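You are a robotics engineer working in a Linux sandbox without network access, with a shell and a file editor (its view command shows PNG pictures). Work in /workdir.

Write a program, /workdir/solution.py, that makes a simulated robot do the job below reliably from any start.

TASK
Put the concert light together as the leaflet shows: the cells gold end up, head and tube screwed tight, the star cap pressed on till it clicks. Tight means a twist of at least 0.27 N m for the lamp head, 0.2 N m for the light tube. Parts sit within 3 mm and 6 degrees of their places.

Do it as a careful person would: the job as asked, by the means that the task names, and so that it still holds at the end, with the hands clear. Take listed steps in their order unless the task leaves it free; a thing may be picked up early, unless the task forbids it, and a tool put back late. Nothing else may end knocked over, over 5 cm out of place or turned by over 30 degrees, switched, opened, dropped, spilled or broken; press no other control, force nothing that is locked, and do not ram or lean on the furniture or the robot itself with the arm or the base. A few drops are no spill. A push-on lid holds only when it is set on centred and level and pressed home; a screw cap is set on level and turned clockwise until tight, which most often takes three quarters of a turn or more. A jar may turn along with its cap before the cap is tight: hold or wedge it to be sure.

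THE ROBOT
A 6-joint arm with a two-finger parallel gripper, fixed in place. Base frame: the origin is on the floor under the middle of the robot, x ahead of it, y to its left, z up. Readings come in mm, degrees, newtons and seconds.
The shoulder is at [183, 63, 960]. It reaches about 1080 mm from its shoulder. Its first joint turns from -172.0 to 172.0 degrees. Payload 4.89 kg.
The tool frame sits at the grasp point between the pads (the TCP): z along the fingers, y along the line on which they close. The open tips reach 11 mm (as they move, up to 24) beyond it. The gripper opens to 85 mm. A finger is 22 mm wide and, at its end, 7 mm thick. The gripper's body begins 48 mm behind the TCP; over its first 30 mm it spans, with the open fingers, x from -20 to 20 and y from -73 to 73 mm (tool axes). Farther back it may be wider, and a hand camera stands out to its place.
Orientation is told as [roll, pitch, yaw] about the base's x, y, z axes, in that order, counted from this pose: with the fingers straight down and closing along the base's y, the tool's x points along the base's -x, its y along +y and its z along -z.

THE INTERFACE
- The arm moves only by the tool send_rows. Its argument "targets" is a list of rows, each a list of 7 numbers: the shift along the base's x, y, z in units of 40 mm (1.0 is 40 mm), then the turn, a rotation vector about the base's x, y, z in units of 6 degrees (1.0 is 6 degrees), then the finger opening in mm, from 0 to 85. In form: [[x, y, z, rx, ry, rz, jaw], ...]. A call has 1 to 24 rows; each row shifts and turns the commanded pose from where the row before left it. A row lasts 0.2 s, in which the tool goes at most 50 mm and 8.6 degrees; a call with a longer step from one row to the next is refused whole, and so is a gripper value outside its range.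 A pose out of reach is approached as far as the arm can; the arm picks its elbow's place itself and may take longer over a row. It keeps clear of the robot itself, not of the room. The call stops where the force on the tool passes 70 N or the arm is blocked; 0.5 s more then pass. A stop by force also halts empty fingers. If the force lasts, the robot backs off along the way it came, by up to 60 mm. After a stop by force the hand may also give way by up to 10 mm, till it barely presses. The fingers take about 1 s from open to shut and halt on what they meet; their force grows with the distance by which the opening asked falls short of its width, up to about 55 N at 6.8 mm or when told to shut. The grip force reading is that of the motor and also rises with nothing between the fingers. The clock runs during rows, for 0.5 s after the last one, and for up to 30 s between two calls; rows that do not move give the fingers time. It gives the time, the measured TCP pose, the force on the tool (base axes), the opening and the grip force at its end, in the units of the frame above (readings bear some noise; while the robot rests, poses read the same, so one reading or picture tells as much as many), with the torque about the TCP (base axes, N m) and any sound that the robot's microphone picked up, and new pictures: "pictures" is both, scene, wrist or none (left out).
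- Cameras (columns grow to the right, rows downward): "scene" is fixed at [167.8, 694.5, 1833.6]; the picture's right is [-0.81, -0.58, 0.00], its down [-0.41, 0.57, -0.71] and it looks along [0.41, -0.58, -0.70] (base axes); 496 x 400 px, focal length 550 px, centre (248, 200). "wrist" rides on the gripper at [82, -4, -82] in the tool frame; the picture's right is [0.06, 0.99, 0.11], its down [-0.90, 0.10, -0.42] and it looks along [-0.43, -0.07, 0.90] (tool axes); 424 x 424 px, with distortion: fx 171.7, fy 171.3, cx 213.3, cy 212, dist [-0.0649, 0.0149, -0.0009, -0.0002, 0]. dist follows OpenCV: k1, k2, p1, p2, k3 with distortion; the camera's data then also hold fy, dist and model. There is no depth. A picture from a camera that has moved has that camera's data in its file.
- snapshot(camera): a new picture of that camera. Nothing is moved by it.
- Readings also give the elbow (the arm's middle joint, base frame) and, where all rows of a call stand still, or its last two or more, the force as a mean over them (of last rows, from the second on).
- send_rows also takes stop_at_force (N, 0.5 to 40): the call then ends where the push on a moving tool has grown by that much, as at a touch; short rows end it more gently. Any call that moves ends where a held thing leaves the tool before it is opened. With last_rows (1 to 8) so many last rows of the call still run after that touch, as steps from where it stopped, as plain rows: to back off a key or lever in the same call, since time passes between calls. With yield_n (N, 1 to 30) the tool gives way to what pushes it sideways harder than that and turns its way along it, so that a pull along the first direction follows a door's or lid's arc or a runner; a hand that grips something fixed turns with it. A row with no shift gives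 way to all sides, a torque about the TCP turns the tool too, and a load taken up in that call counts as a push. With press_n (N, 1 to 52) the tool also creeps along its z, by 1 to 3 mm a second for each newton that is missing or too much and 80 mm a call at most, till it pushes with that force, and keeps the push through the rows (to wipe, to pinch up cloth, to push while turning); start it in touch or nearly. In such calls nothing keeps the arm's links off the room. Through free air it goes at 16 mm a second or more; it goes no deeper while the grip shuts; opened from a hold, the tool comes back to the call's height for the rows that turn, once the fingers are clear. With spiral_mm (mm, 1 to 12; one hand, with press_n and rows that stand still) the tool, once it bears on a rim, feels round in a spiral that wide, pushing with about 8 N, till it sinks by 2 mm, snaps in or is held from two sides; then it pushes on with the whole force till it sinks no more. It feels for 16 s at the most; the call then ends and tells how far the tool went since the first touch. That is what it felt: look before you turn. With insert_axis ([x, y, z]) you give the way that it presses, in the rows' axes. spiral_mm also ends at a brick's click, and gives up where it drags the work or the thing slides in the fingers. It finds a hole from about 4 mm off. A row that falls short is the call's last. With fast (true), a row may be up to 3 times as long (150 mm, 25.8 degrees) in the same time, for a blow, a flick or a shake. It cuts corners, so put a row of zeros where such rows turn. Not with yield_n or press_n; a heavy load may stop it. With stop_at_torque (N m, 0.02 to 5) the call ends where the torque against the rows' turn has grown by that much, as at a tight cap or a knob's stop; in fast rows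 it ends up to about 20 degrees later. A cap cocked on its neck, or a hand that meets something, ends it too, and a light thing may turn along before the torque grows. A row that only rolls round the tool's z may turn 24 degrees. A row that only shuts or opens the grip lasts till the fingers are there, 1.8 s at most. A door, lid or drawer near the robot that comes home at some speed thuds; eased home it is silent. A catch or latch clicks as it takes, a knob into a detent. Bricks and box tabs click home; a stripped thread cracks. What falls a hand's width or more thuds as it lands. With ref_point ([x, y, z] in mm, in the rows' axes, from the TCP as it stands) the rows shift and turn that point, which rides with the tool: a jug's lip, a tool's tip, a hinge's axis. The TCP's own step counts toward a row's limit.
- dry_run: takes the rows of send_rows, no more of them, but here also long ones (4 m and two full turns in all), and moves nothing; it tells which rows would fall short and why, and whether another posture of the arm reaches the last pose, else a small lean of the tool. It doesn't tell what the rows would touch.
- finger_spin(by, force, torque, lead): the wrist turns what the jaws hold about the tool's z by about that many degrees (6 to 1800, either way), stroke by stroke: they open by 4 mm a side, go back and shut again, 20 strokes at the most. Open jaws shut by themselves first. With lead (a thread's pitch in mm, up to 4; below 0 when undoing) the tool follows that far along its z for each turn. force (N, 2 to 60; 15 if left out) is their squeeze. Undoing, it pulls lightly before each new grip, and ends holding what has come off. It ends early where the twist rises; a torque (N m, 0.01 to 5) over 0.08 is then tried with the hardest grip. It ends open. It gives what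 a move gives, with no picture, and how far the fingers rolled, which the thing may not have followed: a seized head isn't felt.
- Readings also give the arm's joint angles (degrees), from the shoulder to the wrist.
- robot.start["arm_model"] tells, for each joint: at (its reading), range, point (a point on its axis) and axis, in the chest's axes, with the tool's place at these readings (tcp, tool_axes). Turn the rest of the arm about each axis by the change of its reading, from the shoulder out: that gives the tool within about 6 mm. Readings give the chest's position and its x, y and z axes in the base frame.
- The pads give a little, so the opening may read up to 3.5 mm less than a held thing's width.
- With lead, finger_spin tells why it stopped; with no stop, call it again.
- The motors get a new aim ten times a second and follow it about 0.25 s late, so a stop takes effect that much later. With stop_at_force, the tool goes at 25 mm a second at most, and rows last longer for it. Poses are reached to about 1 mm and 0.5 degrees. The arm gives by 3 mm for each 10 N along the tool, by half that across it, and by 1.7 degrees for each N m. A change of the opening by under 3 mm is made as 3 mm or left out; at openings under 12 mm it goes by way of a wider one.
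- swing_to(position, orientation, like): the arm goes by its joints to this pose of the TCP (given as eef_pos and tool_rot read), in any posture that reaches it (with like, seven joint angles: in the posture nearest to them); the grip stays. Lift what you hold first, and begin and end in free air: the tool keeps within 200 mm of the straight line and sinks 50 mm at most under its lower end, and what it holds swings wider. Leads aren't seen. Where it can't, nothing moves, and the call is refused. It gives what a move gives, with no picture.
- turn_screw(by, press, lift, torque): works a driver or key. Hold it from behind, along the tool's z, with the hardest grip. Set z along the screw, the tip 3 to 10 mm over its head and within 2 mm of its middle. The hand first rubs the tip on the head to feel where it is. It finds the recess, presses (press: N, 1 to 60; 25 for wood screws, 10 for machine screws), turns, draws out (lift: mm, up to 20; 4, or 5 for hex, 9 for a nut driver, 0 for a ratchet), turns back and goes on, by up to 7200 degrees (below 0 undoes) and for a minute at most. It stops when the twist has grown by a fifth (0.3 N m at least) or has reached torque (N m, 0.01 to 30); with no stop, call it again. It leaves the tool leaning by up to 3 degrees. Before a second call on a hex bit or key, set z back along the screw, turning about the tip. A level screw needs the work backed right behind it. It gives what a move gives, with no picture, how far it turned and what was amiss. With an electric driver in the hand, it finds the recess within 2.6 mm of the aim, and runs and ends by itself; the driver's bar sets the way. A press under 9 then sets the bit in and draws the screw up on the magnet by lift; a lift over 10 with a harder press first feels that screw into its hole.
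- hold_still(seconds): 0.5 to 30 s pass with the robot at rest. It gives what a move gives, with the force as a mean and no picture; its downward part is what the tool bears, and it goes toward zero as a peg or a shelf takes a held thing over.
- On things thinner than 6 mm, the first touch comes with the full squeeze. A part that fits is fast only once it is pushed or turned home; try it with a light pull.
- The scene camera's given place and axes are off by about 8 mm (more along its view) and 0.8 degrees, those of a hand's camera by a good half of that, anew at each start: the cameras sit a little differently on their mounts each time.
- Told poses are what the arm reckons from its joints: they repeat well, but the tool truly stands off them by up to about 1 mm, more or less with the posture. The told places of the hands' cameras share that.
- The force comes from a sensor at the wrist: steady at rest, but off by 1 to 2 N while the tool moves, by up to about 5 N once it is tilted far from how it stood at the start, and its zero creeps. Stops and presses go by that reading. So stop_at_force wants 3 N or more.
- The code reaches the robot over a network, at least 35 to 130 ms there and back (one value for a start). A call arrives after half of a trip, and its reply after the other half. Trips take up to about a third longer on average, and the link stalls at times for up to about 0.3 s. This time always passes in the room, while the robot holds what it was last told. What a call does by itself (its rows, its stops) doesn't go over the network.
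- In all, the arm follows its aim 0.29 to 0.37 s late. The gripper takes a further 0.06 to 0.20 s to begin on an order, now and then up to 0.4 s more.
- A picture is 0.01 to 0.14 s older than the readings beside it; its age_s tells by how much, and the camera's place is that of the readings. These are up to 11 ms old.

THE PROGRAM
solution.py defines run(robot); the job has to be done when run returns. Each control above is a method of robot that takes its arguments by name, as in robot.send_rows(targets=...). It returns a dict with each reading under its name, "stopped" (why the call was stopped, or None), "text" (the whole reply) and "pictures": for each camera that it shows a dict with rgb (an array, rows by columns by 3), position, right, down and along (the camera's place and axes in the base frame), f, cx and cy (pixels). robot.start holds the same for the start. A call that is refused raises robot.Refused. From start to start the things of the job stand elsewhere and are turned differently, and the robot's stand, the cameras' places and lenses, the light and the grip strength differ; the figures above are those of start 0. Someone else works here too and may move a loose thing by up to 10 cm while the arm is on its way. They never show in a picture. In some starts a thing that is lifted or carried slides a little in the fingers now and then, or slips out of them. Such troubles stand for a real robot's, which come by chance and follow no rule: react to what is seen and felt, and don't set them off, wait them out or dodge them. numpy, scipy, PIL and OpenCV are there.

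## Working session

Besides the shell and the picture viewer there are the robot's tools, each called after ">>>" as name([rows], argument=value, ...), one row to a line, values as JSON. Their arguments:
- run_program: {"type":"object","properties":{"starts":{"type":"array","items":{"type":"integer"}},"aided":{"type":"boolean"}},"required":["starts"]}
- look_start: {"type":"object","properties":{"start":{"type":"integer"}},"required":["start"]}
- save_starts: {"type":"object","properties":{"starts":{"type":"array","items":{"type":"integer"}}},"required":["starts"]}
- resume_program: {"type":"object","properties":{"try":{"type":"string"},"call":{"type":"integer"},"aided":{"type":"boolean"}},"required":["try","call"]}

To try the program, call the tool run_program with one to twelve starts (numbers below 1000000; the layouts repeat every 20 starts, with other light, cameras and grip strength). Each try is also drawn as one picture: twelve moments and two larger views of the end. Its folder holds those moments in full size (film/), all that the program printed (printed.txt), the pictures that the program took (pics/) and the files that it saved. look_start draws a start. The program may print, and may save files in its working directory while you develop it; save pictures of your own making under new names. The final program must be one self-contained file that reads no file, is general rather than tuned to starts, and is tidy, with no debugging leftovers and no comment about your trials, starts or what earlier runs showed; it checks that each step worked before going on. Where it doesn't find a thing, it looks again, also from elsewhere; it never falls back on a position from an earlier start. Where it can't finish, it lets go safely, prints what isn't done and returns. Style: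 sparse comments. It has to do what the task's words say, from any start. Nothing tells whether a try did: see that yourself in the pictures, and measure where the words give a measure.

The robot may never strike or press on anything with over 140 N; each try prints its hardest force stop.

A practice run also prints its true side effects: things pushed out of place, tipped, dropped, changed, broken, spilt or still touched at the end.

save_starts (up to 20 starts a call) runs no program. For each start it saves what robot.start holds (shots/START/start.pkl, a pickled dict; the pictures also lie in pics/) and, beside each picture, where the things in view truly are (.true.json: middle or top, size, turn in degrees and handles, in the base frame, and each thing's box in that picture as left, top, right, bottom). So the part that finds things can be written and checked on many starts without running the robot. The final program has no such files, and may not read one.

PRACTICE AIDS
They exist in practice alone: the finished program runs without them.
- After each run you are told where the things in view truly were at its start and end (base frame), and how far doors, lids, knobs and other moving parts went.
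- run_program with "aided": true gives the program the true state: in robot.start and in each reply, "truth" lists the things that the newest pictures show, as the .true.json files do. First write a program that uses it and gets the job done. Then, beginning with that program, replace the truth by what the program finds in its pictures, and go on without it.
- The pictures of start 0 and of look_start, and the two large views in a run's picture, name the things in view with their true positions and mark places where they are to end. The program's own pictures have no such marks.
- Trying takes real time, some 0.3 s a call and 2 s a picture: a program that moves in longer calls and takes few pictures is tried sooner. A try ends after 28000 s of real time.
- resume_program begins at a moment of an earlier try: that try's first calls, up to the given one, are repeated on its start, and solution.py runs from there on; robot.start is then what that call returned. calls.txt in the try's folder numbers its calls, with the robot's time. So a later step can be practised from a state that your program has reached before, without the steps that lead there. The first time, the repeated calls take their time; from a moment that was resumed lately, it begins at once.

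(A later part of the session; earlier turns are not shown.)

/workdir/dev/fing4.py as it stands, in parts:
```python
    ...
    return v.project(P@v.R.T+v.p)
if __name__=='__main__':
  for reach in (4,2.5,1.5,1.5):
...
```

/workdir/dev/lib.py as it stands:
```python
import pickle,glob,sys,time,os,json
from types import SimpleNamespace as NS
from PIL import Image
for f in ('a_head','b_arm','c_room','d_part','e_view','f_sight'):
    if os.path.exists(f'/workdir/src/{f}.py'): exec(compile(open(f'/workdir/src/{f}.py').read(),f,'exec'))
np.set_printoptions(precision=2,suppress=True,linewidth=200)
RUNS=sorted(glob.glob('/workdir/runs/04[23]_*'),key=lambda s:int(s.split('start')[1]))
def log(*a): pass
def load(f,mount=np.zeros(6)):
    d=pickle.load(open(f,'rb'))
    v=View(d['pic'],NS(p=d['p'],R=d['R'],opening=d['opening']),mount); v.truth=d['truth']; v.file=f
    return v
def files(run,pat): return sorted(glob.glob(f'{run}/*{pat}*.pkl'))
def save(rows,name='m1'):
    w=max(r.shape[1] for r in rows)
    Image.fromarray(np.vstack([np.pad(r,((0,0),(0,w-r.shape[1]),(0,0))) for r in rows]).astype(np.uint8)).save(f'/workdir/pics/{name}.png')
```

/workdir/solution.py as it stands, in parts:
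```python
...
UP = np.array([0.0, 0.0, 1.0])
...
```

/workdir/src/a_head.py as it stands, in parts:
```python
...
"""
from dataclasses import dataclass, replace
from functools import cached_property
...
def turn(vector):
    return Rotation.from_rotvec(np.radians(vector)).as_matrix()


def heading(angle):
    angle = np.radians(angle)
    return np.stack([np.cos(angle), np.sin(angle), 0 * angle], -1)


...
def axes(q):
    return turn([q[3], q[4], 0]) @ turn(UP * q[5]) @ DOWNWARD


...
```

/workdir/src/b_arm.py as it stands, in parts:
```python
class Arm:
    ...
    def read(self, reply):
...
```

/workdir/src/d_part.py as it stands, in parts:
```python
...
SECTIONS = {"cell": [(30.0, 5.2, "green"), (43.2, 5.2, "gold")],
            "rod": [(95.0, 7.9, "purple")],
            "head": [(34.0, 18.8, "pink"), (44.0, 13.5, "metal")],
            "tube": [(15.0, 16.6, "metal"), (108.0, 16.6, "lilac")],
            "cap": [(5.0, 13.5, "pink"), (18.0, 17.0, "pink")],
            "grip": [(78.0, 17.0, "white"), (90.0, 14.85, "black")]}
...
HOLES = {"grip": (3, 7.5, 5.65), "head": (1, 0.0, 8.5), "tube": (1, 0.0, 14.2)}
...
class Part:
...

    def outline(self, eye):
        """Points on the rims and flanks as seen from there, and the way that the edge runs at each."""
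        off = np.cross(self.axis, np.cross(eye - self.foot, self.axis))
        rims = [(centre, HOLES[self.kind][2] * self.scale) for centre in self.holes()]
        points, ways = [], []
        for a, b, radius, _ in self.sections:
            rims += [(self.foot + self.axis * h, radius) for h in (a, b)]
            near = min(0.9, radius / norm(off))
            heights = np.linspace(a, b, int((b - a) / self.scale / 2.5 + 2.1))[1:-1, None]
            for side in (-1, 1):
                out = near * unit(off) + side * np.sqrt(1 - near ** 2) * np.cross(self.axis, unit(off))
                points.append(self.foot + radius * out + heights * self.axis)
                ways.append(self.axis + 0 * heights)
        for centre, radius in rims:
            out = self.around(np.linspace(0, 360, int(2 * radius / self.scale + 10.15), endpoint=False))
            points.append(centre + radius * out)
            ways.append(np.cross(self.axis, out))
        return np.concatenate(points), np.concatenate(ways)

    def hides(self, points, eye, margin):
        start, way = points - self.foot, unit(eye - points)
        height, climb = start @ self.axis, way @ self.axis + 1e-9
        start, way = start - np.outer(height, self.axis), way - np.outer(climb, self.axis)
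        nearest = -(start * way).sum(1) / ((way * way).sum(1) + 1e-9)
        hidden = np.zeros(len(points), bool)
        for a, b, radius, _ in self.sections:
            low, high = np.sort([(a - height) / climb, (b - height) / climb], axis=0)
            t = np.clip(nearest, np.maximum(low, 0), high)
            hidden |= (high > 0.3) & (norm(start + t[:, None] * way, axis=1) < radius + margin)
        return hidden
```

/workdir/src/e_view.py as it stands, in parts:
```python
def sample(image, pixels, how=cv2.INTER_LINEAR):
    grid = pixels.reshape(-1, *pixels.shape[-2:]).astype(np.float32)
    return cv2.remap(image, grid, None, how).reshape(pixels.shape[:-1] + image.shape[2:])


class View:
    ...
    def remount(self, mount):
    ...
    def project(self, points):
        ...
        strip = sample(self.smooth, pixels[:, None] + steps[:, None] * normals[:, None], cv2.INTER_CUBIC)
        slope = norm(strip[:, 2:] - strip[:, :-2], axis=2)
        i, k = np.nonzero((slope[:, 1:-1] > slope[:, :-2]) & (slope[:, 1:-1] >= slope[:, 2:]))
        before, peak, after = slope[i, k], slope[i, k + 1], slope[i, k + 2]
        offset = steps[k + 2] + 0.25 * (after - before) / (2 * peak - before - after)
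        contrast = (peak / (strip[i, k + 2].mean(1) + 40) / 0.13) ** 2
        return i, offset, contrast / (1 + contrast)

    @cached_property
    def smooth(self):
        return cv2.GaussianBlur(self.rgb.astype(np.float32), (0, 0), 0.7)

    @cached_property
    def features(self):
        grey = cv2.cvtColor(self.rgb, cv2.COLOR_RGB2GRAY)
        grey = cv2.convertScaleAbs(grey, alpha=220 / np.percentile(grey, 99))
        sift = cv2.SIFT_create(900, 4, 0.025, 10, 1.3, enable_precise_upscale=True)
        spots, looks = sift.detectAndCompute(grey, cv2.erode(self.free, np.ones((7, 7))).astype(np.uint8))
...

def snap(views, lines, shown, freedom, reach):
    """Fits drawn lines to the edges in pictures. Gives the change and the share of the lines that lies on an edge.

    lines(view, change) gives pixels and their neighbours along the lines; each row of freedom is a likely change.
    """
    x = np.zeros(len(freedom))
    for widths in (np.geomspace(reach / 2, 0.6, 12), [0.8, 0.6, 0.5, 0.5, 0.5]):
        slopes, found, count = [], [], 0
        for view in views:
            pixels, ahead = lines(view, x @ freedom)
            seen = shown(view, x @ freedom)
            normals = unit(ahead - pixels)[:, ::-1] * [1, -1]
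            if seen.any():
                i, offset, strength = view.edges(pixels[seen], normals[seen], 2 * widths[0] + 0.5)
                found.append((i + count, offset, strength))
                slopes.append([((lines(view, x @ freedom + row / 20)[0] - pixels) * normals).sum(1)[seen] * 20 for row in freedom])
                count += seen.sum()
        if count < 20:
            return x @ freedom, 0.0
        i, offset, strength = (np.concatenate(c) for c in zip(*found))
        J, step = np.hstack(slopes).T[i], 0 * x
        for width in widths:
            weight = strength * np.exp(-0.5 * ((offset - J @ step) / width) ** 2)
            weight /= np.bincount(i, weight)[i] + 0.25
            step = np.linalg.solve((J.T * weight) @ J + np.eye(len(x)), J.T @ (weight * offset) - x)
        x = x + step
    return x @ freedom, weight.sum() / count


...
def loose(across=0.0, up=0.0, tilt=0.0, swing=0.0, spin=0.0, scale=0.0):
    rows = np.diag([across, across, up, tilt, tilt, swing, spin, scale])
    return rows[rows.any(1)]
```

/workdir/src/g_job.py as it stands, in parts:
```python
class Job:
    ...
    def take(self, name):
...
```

```bash
cd /workdir/dev && cat > fing5.py <<'E'
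from lib import *
import copy
M=pickle.load(open('mounts.pkl','rb')); E,mj=pickle.load(open('fing.pkl','rb'))
FINGER_EDGES = [((-10.9, 42.7, -23.5), (-10.9, 42.7, 4.5)), ((10.25, 43.5, 8.6), (10.25, 47.5, 8.95)),
                ((11.05, 49.2, -24.0), (11.05, 49.2, -6.0)), ((11.15, 43.95, -23.0), (11.15, 43.95, 6.0)),
                ((11.55, 44.7, -26.8), (11.55, 47.6, -26.8)), ((-5.9, 42.7, 11.2), (6.1, 42.4, 10.55)),
                ((10.7, 8.5, -48.6), (10.7, 14.0, -48.6)),((17.35,44.5,-49.4),(17.35,39.1,-55.8))]
def fingers(views, FE):
    view = copy.copy(views[0])
    view.smooth = np.mean([v.smooth for v in views], axis=0)
    ends = np.concatenate([np.multiply(FE, [1, s, 1]) for s in (1, -1)]) @ view.R.T + view.p
    points = [np.linspace(a, b, int(norm(b - a)) + 2) for a, b in ends]
    points, ahead = np.concatenate([p[:-1] for p in points]), np.concatenate([p[1:] for p in points])
    slope = cv2.GaussianBlur(np.hypot(*np.gradient(np.log(view.smooth.mean(2) + 20))), (0, 0), 1.0)
    shifts = np.mgrid[-13:14, -13:14, -18:19:2].reshape(3, -1).T
    best = sample(slope, view.project(points[::2] - (shifts @ view.frame)[:, None])).sum(1).argmax()
    mount = np.r_[shifts[best], 0.0, 0.0, 0.0]
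    def lines(view, change):
        view.remount(mount + change)
        return view.project(points), view.project(ahead)
    for reach in (3,1.5):
        change, support = snap([view], lines, lambda v, c: np.ones(len(points), bool), np.diag([3, 3, 3, .5, .5, .5]), reach)
        mount = mount + change
    return mount, support
for FE in (FINGER_EDGES[:7],FINGER_EDGES):
  D=[]
  for r,m in zip(RUNS,mj):
    V=[load(f) for f in files(r,'survey')[:6]]; t=time.time()
    mount,s=fingers(V,FE); D.append(mount-m)
    print(r[-7:],mount-m,round(s,2),round(time.time()-t,2))
  print(np.std(D,0))
E
time OMP_NUM_THREADS=1 python fing5.py
```

```text
_start0 [ 0.03  0.37 -0.03  0.24 -0.01 -0.03] 0.78 0.21
_start1 [ 0.04  0.09 -0.07  0.03 -0.03  0.  ] 0.75 0.11
_start2 [-0.03  0.18  0.01  0.09  0.01 -0.01] 0.77 0.11
_start3 [ 0.49  0.38 -0.01  0.23 -0.2   0.1 ] 0.76 0.11
_start4 [-0.05  0.25 -0.13  0.17  0.02 -0.01] 0.76 0.11
_start5 [-0.05  0.62 -0.02  0.38  0.03 -0.  ] 0.76 0.11
_start6 [ 0.11 -0.21  0.05 -0.13 -0.06 -0.02] 0.79 0.11
_start7 [ 0.2  -0.13 -0.02 -0.09 -0.09  0.04] 0.79 0.11
_start8 [-0.4   0.08 -0.04  0.04  0.17 -0.08] 0.79 0.12
_start9 [ 0.23  0.32  0.05  0.19 -0.1  -0.01] 0.76 0.12
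start10 [ 0.23  0.32  0.01  0.2  -0.1   0.03] 0.78 0.11
start11 [ 0.17  0.02 -0.02  0.01 -0.08  0.01] 0.79 0.12
start12 [-0.07 -0.12  0.01 -0.08  0.03 -0.03] 0.79 0.11
start13 [-0.03  0.03 -0.03  0.02  0.04  0.03] 0.79 0.12
start14 [-0.03  0.18 -0.04  0.12  0.03  0.02] 0.79 0.12
start15 [ 0.49 -0.37  0.09 -0.24 -0.17  0.13] 0.79 0.11
start16 [ 0.17 -0.24  0.03 -0.18 -0.08  0.03] 0.79 0.11
start17 [-0.11 -0.09 -0.01 -0.07  0.05 -0.02] 0.79 0.14
start18 [-0.16  0.01  0.04 -0.    0.09 -0.  ] 0.78 0.12
start19 [ 0.11 -0.15  0.07 -0.12 -0.07 -0.02] 0.78 0.13
[0.2  0.24 0.05 0.16 0.09 0.04]
_start0 [-0.25  0.02  0.03  0.    0.1  -0.09] 0.74 0.15
_start1 [-0.09 -0.   -0.04 -0.03  0.03 -0.03] 0.7 0.14
_start2 [-0.24 -0.09  0.03 -0.07  0.1  -0.04] 0.73 0.13
_start3 [ 0.09  0.1   0.02  0.05 -0.06 -0.02] 0.72 0.12
_start4 [-0.24  0.21 -0.09  0.15  0.1  -0.05] 0.71 0.14
_start5 [-0.09  0.17  0.01  0.09  0.03 -0.03] 0.72 0.13
_start6 [ 0.   -0.16  0.05 -0.1  -0.02 -0.05] 0.75 0.12
_start7 [-0.01 -0.01 -0.02 -0.01 -0.01 -0.02] 0.74 0.12
_start8 [-0.52  0.14 -0.04  0.07  0.21 -0.11] 0.75 0.12
_start9 [ 0.17  0.24  0.03  0.14 -0.08 -0.02] 0.71 0.13
start10 [-0.17  0.01 -0.    0.01  0.06 -0.07] 0.73 0.13
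start11 [ 0.07  0.   -0.03 -0.   -0.04 -0.01] 0.75 0.13
start12 [-0.15 -0.1   0.   -0.06  0.05 -0.05] 0.75 0.16
start13 [-0.25  0.05 -0.03  0.03  0.12 -0.01] 0.75 0.13
start14 [-0.09  0.15 -0.04  0.1   0.05  0.  ] 0.73 0.14
start15 [ 0.11 -0.35  0.09 -0.22 -0.04  0.04] 0.75 0.13
start16 [-0.36 -0.28  0.07 -0.2   0.14 -0.1 ] 0.75 0.12
start17 [-0.21  0.   -0.   -0.01  0.09 -0.05] 0.75 0.12
start18 [-0.21 -0.01  0.05 -0.02  0.12 -0.02] 0.73 0.12
start19 [-0.26 -0.12  0.03 -0.08  0.07 -0.13] 0.74 0.12
[0.17 0.15 0.04 0.1  0.07 0.04]
real	0m5.672s
user	0m4.754s
sys	0m0.912s
```

```bash
cd /workdir && cp src/e_view.py dev/old_view_ba.py && python - <<'E'
s=open('src/e_view.py').read()
a=s.index("    @cached_property\n    def features"); b=s.index("def snap(")
new='''
def calibrate(views):
    """Finds how the camera truly sits on the hand, by where it sees the edges of the open fingers."""
    view = copy(views[0])
    view.smooth = np.mean([v.smooth for v in views], axis=0)
    ends = np.concatenate([np.multiply(FINGER_EDGES, [1, side, 1]) for side in (1, -1)]) @ view.R.T + view.p
    edges = [np.linspace(a, b, int(norm(b - a)) + 2) for a, b in ends]
    points, ahead = np.concatenate([e[:-1] for e in edges]), np.concatenate([e[1:] for e in edges])
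    slope = cv2.GaussianBlur(np.hypot(*np.gradient(np.log(view.smooth.mean(2) + 20))), (0, 0), 1.0)
    shifts = np.mgrid[-14:15, -14:15, -22:23:2].reshape(3, -1).T
    best = sample(slope, view.project(points[::2] - (shifts @ view.frame)[:, None])).sum(1).argmax()
    mount = np.r_[shifts[best], 0.0, 0.0, 0.0]

    def lines(view, change):
        view.remount(mount + change)
        return view.project(points), view.project(ahead)

    for reach in (3, 1.5):
        mount = mount + snap([view], lines, lambda *_: np.ones(len(points), bool), np.diag([3, 3, 3, 0.5, 0.5, 0.5]), reach)[0]
    return mount


'''
s=s[:a].rstrip()+"\n\n"+new+s[b:]
s='''# Edges of a wide open finger, its link and the palm, in tool axes.
FINGER_EDGES = [((-10.9, 42.7, -23.5), (-10.9, 42.7, 4.5)), ((10.25, 43.5, 8.6), (10.25, 47.5, 8.95)),
                ((11.05, 49.2, -24.0), (11.05, 49.2, -6.0)), ((11.15, 43.95, -23.0), (11.15, 43.95, 6.0)),
                ((11.55, 44.7, -26.8), (11.55, 47.6, -26.8)), ((-5.9, 42.7, 11.2), (6.1, 42.4, 10.55)),
                ((10.7, 8.5, -48.6), (10.7, 14.0, -48.6)), ((17.35, 44.5, -49.4), (17.35, 39.1, -55.8))]


'''+s
open('src/e_view.py','w').write(s)
s=open('src/a_head.py').read()
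s=s.replace("from dataclasses","from copy import copy\nfrom dataclasses")
open('src/a_head.py','w').write(s)
E
cd dev && cat > cal2.py <<'E'
from lib import *
M={r:calibrate([load(f) for f in files(r,'survey')[:6]]) for r in RUNS}
pickle.dump(M,open('mounts2.pkl','wb'))
v=load(files(RUNS[5],'survey')[4])
for t in v.truth: print(t)
E
OMP_NUM_THREADS=1 python cal2.py; cat >> lib.py <<'E'
MOUNT=pickle.load(open('/workdir/dev/mounts2.pkl','rb'))
NAMES = {'cell': 'slim cell', 'rod': 'glitter rod', 'head': 'lamp head', 'tube': 'light tube', 'cap': 'star cap', 'grip': 'light grip'}
def views(r,pat): return [load(f,MOUNT[r]) for f in files(r,pat)]
def truth(V,name): 
    for v in V[::-1]:
        T=[t for t in v.truth if t['name']==NAMES.get(name,name)]
        if T: return T
def crop(v,c,half,size=200,marks=None,gamma=.7):
    p=v.project(np.array(c,float)); h=half*v.K[0,0]/((c-v.eye)@v.frame[2]); k=size/2/h
    A=np.array([[k,0,size/2-.5-k*p[0]],[0,k,size/2-.5-k*p[1]]])
    im=cv2.warpAffine((255*(v.rgb/255)**gamma).astype(np.uint8),A,(size,size),flags=cv2.INTER_CUBIC)
    if marks is not None:
        for x,y in (v.project(marks)*k+A[:,2]).round().astype(int):
            if 0<=x<size-1 and 0<=y<size-1: im[y:y+1+(size>250),x:x+1+(size>250)]=[255,255,0]
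    return im
E
cat > v2.py <<'E'
from lib import *
rows=[]
for i in map(int,sys.argv[1:]):
    r=RUNS[i]; ims=[]
    for kind,pat in (('grip','fit_cell.measure'),('cell','fit_cell.take.find'),('head','fit_head.take.find'),('rod','fit_rod.take.find'),('tube','fit_tube.take.find'),('cap','fit_cap.take.find')):
        V=views(r,pat)[:3]; t=max(truth(V,kind),key=lambda t:t['centre'][1])
        ims.append(crop(V[1],t['centre'],max(t['size'])*.65,250))
    rows.append(np.hstack(ims))
save(rows)
E
OMP_NUM_THREADS=1 python v2.py 0 3 7 10 14
```

```text
{'name': 'slim cell', 'centre': [592.0, 61.0, 761.0], 'size': [11.0, 11.0, 45.0], 'yaw': 116.0, 'tilt': 0, 'foot_top_z': [739.0, 784.0]}
{'name': 'slim cell', 'centre': [611.0, 25.0, 761.0], 'size': [11.0, 11.0, 45.0], 'yaw': -117.0, 'tilt': 0, 'foot_top_z': [739.0, 784.0]}
{'name': 'slim cell', 'centre': [630.0, -11.0, 761.0], 'size': [11.0, 11.0, 45.0], 'yaw': -1.0, 'tilt': 0, 'foot_top_z': [739.0, 784.0]}
{'name': 'glitter rod', 'centre': [651.0, -49.0, 787.0], 'size': [16.0, 16.0, 96.0], 'yaw': 10.0, 'tilt': 0, 'foot_top_z': [739.0, 835.0]}
{'name': 'lamp head', 'centre': [842.0, -44.0, 757.0], 'size': [39.0, 39.0, 45.0], 'yaw': 9.0, 'tilt': 0, 'foot_top_z': [734.0, 779.0]}
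{'name': 'light tube', 'centre': [695.0, -272.0, 751.0], 'size': [36.0, 34.0, 110.0], 'yaw': 116.0, 'tilt': 90, 'foot_top_z': [734.0, 768.0]}
{'name': 'star cap', 'centre': [878.0, -305.0, 744.0], 'size': [34.0, 34.0, 18.0], 'yaw': 40.0, 'tilt': 0, 'foot_top_z': [734.0, 753.0]}
{'name': 'light grip', 'centre': [733.0, -137.0, 784.0], 'size': [35.0, 35.0, 91.0], 'yaw': -85.0, 'tilt': 0, 'foot_top_z': [739.0, 830.0]}
{'name': 'cell holder', 'centre': [621.0, 7.0, 746.0], 'size': [173.0, 56.0, 22.0], 'yaw': -62.0, 'tilt': 0, 'foot_top_z': [734.0, 757.0]}Traceback (most recent call last):
  File "/workdir/dev/v2.py", line 6, in <module>
    V=views(r,pat)[:3]; t=max(truth(V,kind),key=lambda t:t['centre'][1])
                          ~~~^^^^^^^^^^^^^^^^^^^^^^^^^^^^^^^^^^^^^^^^^^^
TypeError: 'NoneType' object is not iterable
```

View /workdir/pics/m1.png

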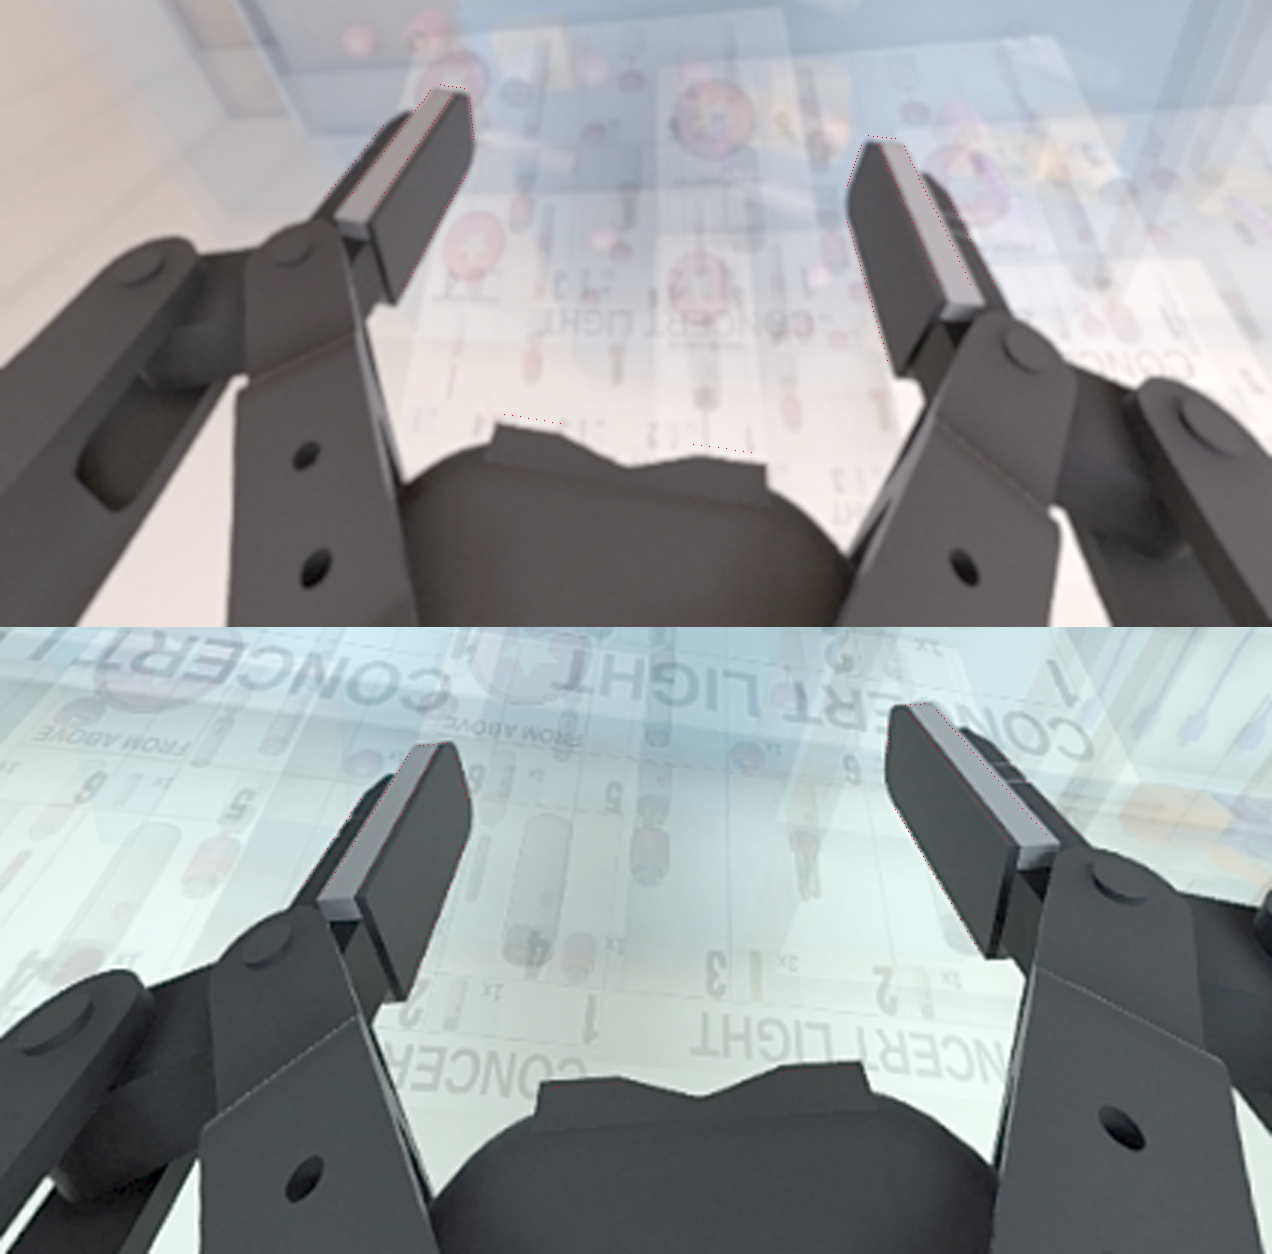

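```bash
cd /workdir/dev && for i in $(seq 0 19); do echo -n "$i:$(ls ../runs/04[23]_start$i/*cap.take.find* 2>/dev/null | wc -l) "; done; OMP_NUM_THREADS=1 python v2.py 0 5 7 10 14
```

```text
0:6 1:0 2:3 3:0 4:3 5:3 6:3 7:3 8:0 9:0 10:3 11:0 12:3 13:3 14:3 15:3 16:3 17:3 18:3 19:0 
```

View /workdir/pics/m1.png

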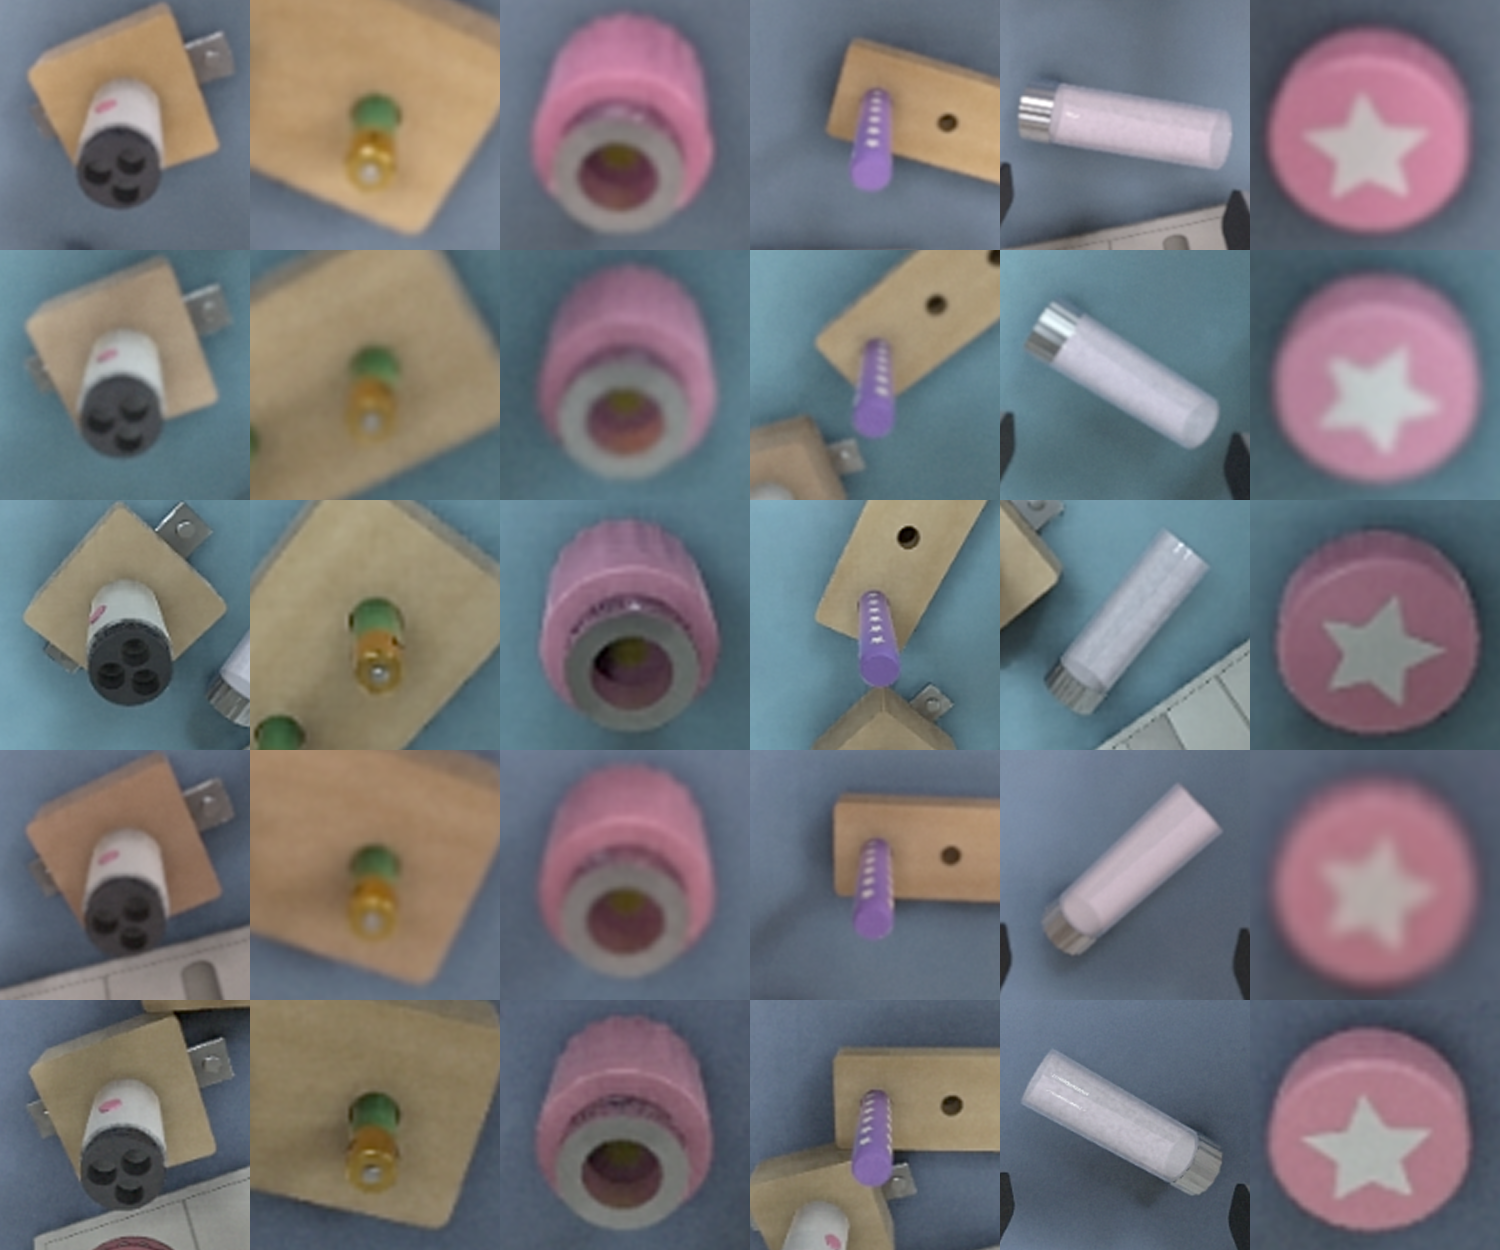

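```bash
cd /workdir/dev && cat >> lib.py <<'E'
def scale_of(r):
    V=views(r,'survey'); return sum(max(truth(V,k)[0]['size']) for k in ('tube','rod','grip','cell holder'))/(108+95+90+170)
def tpart(t,kind,s):
    c=np.array(t['centre']); lying=t['tilt']>45
    axis=heading(t['yaw']-90.) if lying else UP
    c[2]=(c[2]+sum(t['foot_top_z']))/3
    return Part(kind,c-axis*{'cell':44,'rod':95,'head':44,'tube':108,'cap':18,'grip':90}[kind]*s/2,axis,s,t['yaw']+90,s*{'cell':18,'rod':18,'grip':36}.get(kind,0))
def shown_pts(p,v,others=()):
    P=p.outline(v.eye)[0]; h=p.hides(P,v.eye,-.15)|((P-p.foot)@p.axis<p.sunk-.01)
    for o in others: h|=o.hides(P,v.eye,.8)
    return P[~h&(sample(v.free,v.project(P))>.99)]
PATS=(('grip','fit_cell.measure'),('cell','fit_cell.take.find'),('head','fit_head.take.find'),('rod','fit_rod.take.find'),('tube','fit_tube.take.find'),('cap','fit_cap.take.find'))
E
cat > v3.py <<'E'
from lib import *
rows=[]
r=RUNS[int(sys.argv[1])]; s=scale_of(r); ims=[]
for kind,pat in PATS:
    V=views(r,pat)[:3]; t=max(truth(V,kind),key=lambda t:t['centre'][1]); p0=tpart(t,kind,s)
    t0=time.time(); p,sup=fit(p0,V,loose(3,3,0,5*p0.lying,10*(kind=='grip')),3)
    print(kind,p.middle-p0.middle,round(sup,2),round(time.time()-t0,2))
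    W=views(r,f'fit_{kind}.take.pick')[1] if kind!='grip' else views(r,'fit_cell.insert')[1]
    ims+=[crop(v,p.middle,max(t['size'])*.65,380,shown_pts(p,v)) for v in (V[1],W)]
save([np.hstack(ims[i:i+4]) for i in (0,4,8)])
E
OMP_NUM_THREADS=1 python v3.py 14
```

```text
grip [-0.12  0.21  0.3 ] 0.53 0.05
cell [-0.26 -0.71  1.15] 0.48 0.02
head [-0.39  0.2   0.06] 0.59 0.03
rod [-0.12 -0.17 -2.16] 0.51 0.02
tube [-0.13  0.15  0.33] 0.56 0.03
cap [-0.46 -0.6  -1.52] 0.5 0.05
```

View /workdir/pics/m1.png

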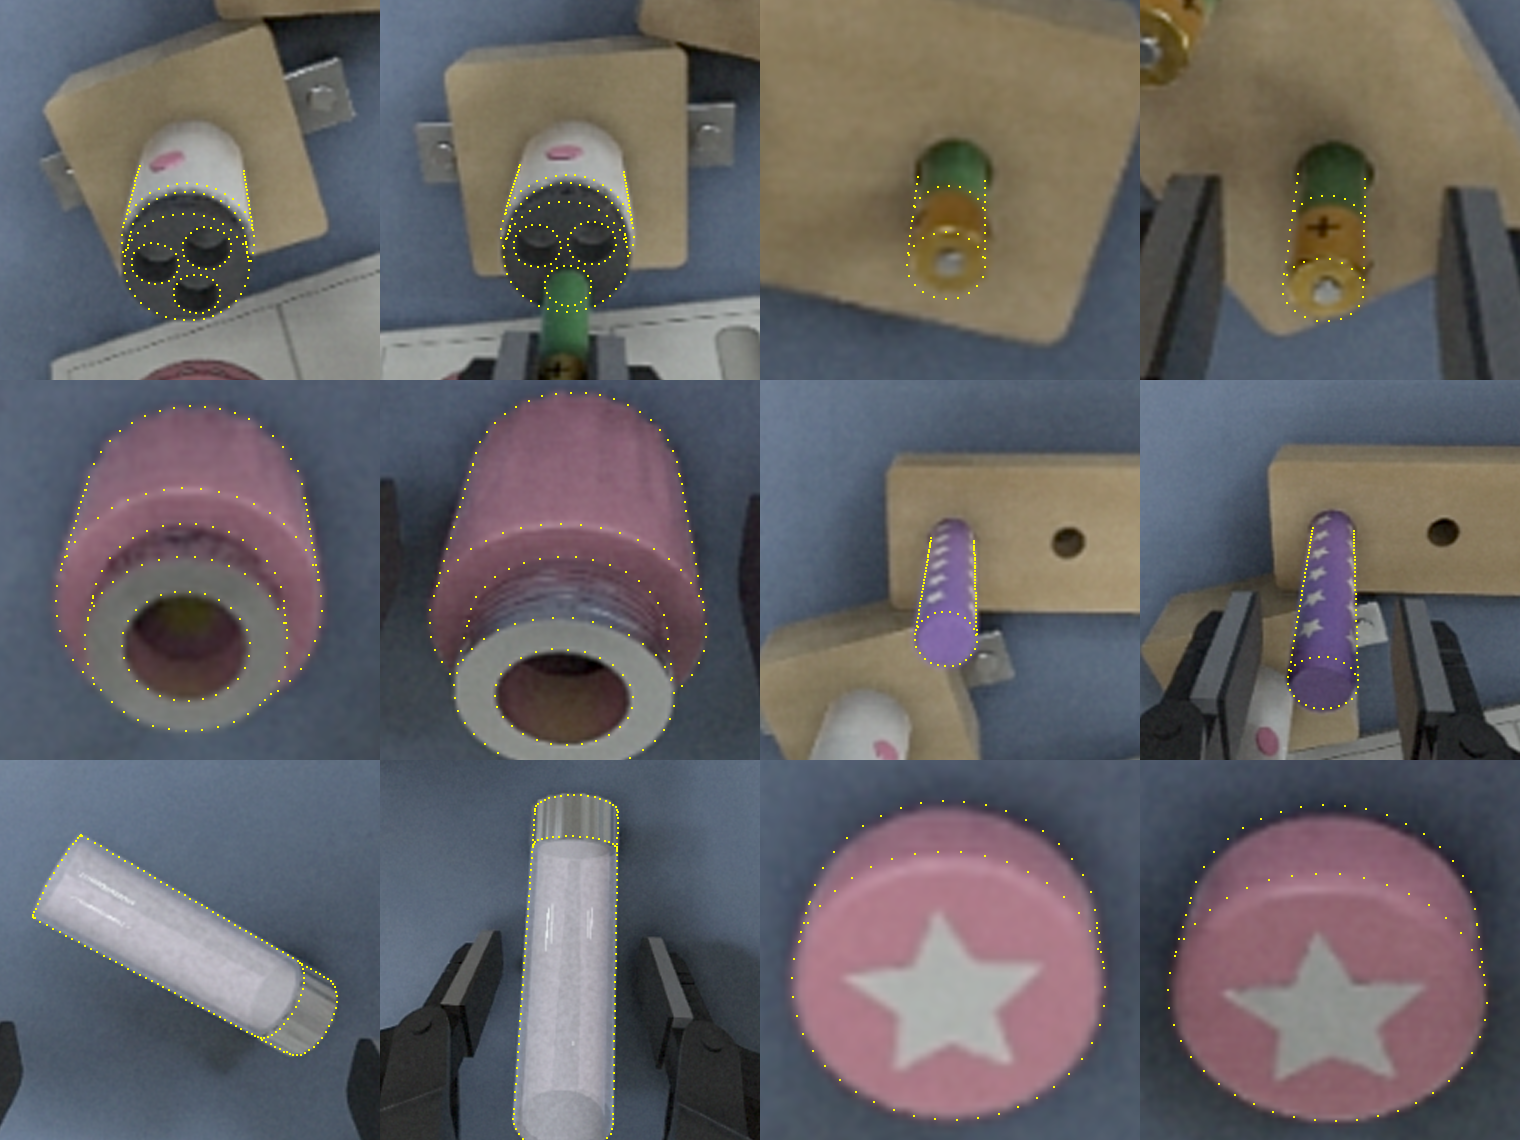

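```bash
cd /workdir/dev && cat > dims.py <<'E'
import lib
from lib import *
src=open('/workdir/src/d_part.py').read()
src=src[src.index('    def outline'):src.index('    def hides')].replace('int((b - a) / self.scale / 2.5 + 2.1)','12').replace('int(2 * radius / self.scale + 10.15)','36')
exec('class X:\n'+src,vars(lib)); Part.outline=lib.X.outline
def dimfit(p,V,free,reach=2):
    k=p.kind; S0=list(SECTIONS[k]); H0=HOLES.get(k); n=2*len(S0)
    def setd(c):
        SECTIONS[k]=[(a+c[8+2*i],b+c[9+2*i],col) for i,(a,b,col) in enumerate(S0)]
        if H0: HOLES[k]=(H0[0],H0[1]+c[8+n]*(H0[0]>1),H0[2]+c[9+n])
        return replace(p,foot=p.foot+c[:3],axis=turn(c[3:6])@p.axis,spin=p.spin+c[6])
    def lines(v,c):
        P,W=setd(c).outline(v.eye); return v.project(P),v.project(P+.2*W)
    def shown(v,c):
        q=setd(c); P=q.outline(v.eye)[0]
        return ~(q.hides(P,v.eye,-.15)|((P-q.foot)@q.axis<q.sunk-.01))&(sample(v.free,v.project(P))>.99)
    F=np.diag(list(free)+[1.]*(n+2)); F=F[F.any(1)]
    c0=np.zeros(10+n)
    for _ in range(2):
        c,s=snap(V,lambda v,c:lines(v,c+c0),lambda v,c:shown(v,c+c0),F,reach); c0=c0+c
    setd(0*c); return np.r_[c0,s]
if __name__=='__main__':
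  for kind,pat in PATS:
    C=[]
    for r in RUNS:
        V=views(r,pat)[:3]
        if not V or r.endswith('start0') or r.endswith('start8'): continue
        t=max(truth(V,kind),key=lambda t:t['centre'][1]); p=tpart(t,kind,scale_of(r))
        V+=views(r,f'fit_{kind}.take.pick')[:2]
        C.append(dimfit(p,V,[1,1,1*p.lying,0,0,2*p.lying,5*(kind=='grip'),0]))
    print(kind,SECTIONS[kind],HOLES.get(kind),'\n',np.median(C,0),'\n',np.std(C,0))
E
OMP_NUM_THREADS=1 python dims.py
```

```text
grip [(np.float64(78.0), np.float64(17.0), 'white'), (np.float64(90.0), np.float64(14.85), 'black')] (3, np.float64(7.5), np.float64(5.65)) 
 [-0.11  0.03  0.    0.    0.    0.    0.17  0.    1.42 -0.73 -0.27  0.75  0.01 -0.34  0.63] 
 [0.39 0.43 0.   0.   0.   0.   0.38 0.   0.89 0.47 0.61 0.16 0.05 0.11 0.03]
cell [(np.float64(30.0), np.float64(5.2), 'green'), (np.float64(43.2), np.float64(5.2), 'gold')] None 
 [ 0.02 -0.19  0.    0.    0.    0.    0.    0.    2.68 -0.33 -0.4  -0.2   0.    0.    0.54] 
 [0.48 0.41 0.   0.   0.   0.   0.   0.   0.82 0.13 0.77 0.18 0.   0.   0.05]
head [(np.float64(34.0), np.float64(18.8), 'pink'), (np.float64(44.0), np.float64(13.5), 'metal')] (1, np.float64(0.0), np.float64(8.5)) 
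 [-0.35  0.01  0.    0.    0.    0.    0.    0.   -0.06  0.06 -0.19 -0.03  0.   -0.34  0.59] 
 [0.63 0.42 0.   0.   0.   0.   0.   0.   0.71 0.13 0.59 0.08 0.   0.08 0.03]
rod [(np.float64(95.0), np.float64(7.9), 'purple')] None 
 [ 0.07  0.31  0.    0.    0.    0.    0.    0.   -0.38 -0.49  0.    0.    0.43] 
 [0.55 0.46 0.   0.   0.   0.   0.   0.   1.08 0.52 0.   0.   0.06]
tube [(np.float64(15.0), np.float64(16.6), 'metal'), (np.float64(108.0), np.float64(16.6), 'lilac')] (1, np.float64(0.0), np.float64(14.2)) 
 [ 0.2  -0.11 -0.2   0.    0.    0.29  0.    0.    1.33  0.57 -0.11  0.18  0.    0.    0.53] 
 [0.62 0.53 0.58 0.   0.   0.52 0.   0.   0.71 0.65 0.53 0.3  0.   1.27 0.05]
cap [(np.float64(5.0), np.float64(13.5), 'pink'), (np.float64(18.0), np.float64(17.0), 'pink')] None 
 [-0.1  -0.01  0.    0.    0.    0.    0.    0.    1.21 -0.38 -0.74 -0.34  0.    0.    0.67] 
 [0.65 0.4  0.   0.   0.   0.   0.   0.   0.7  0.47 0.71 0.11 0.   0.   0.03]
```

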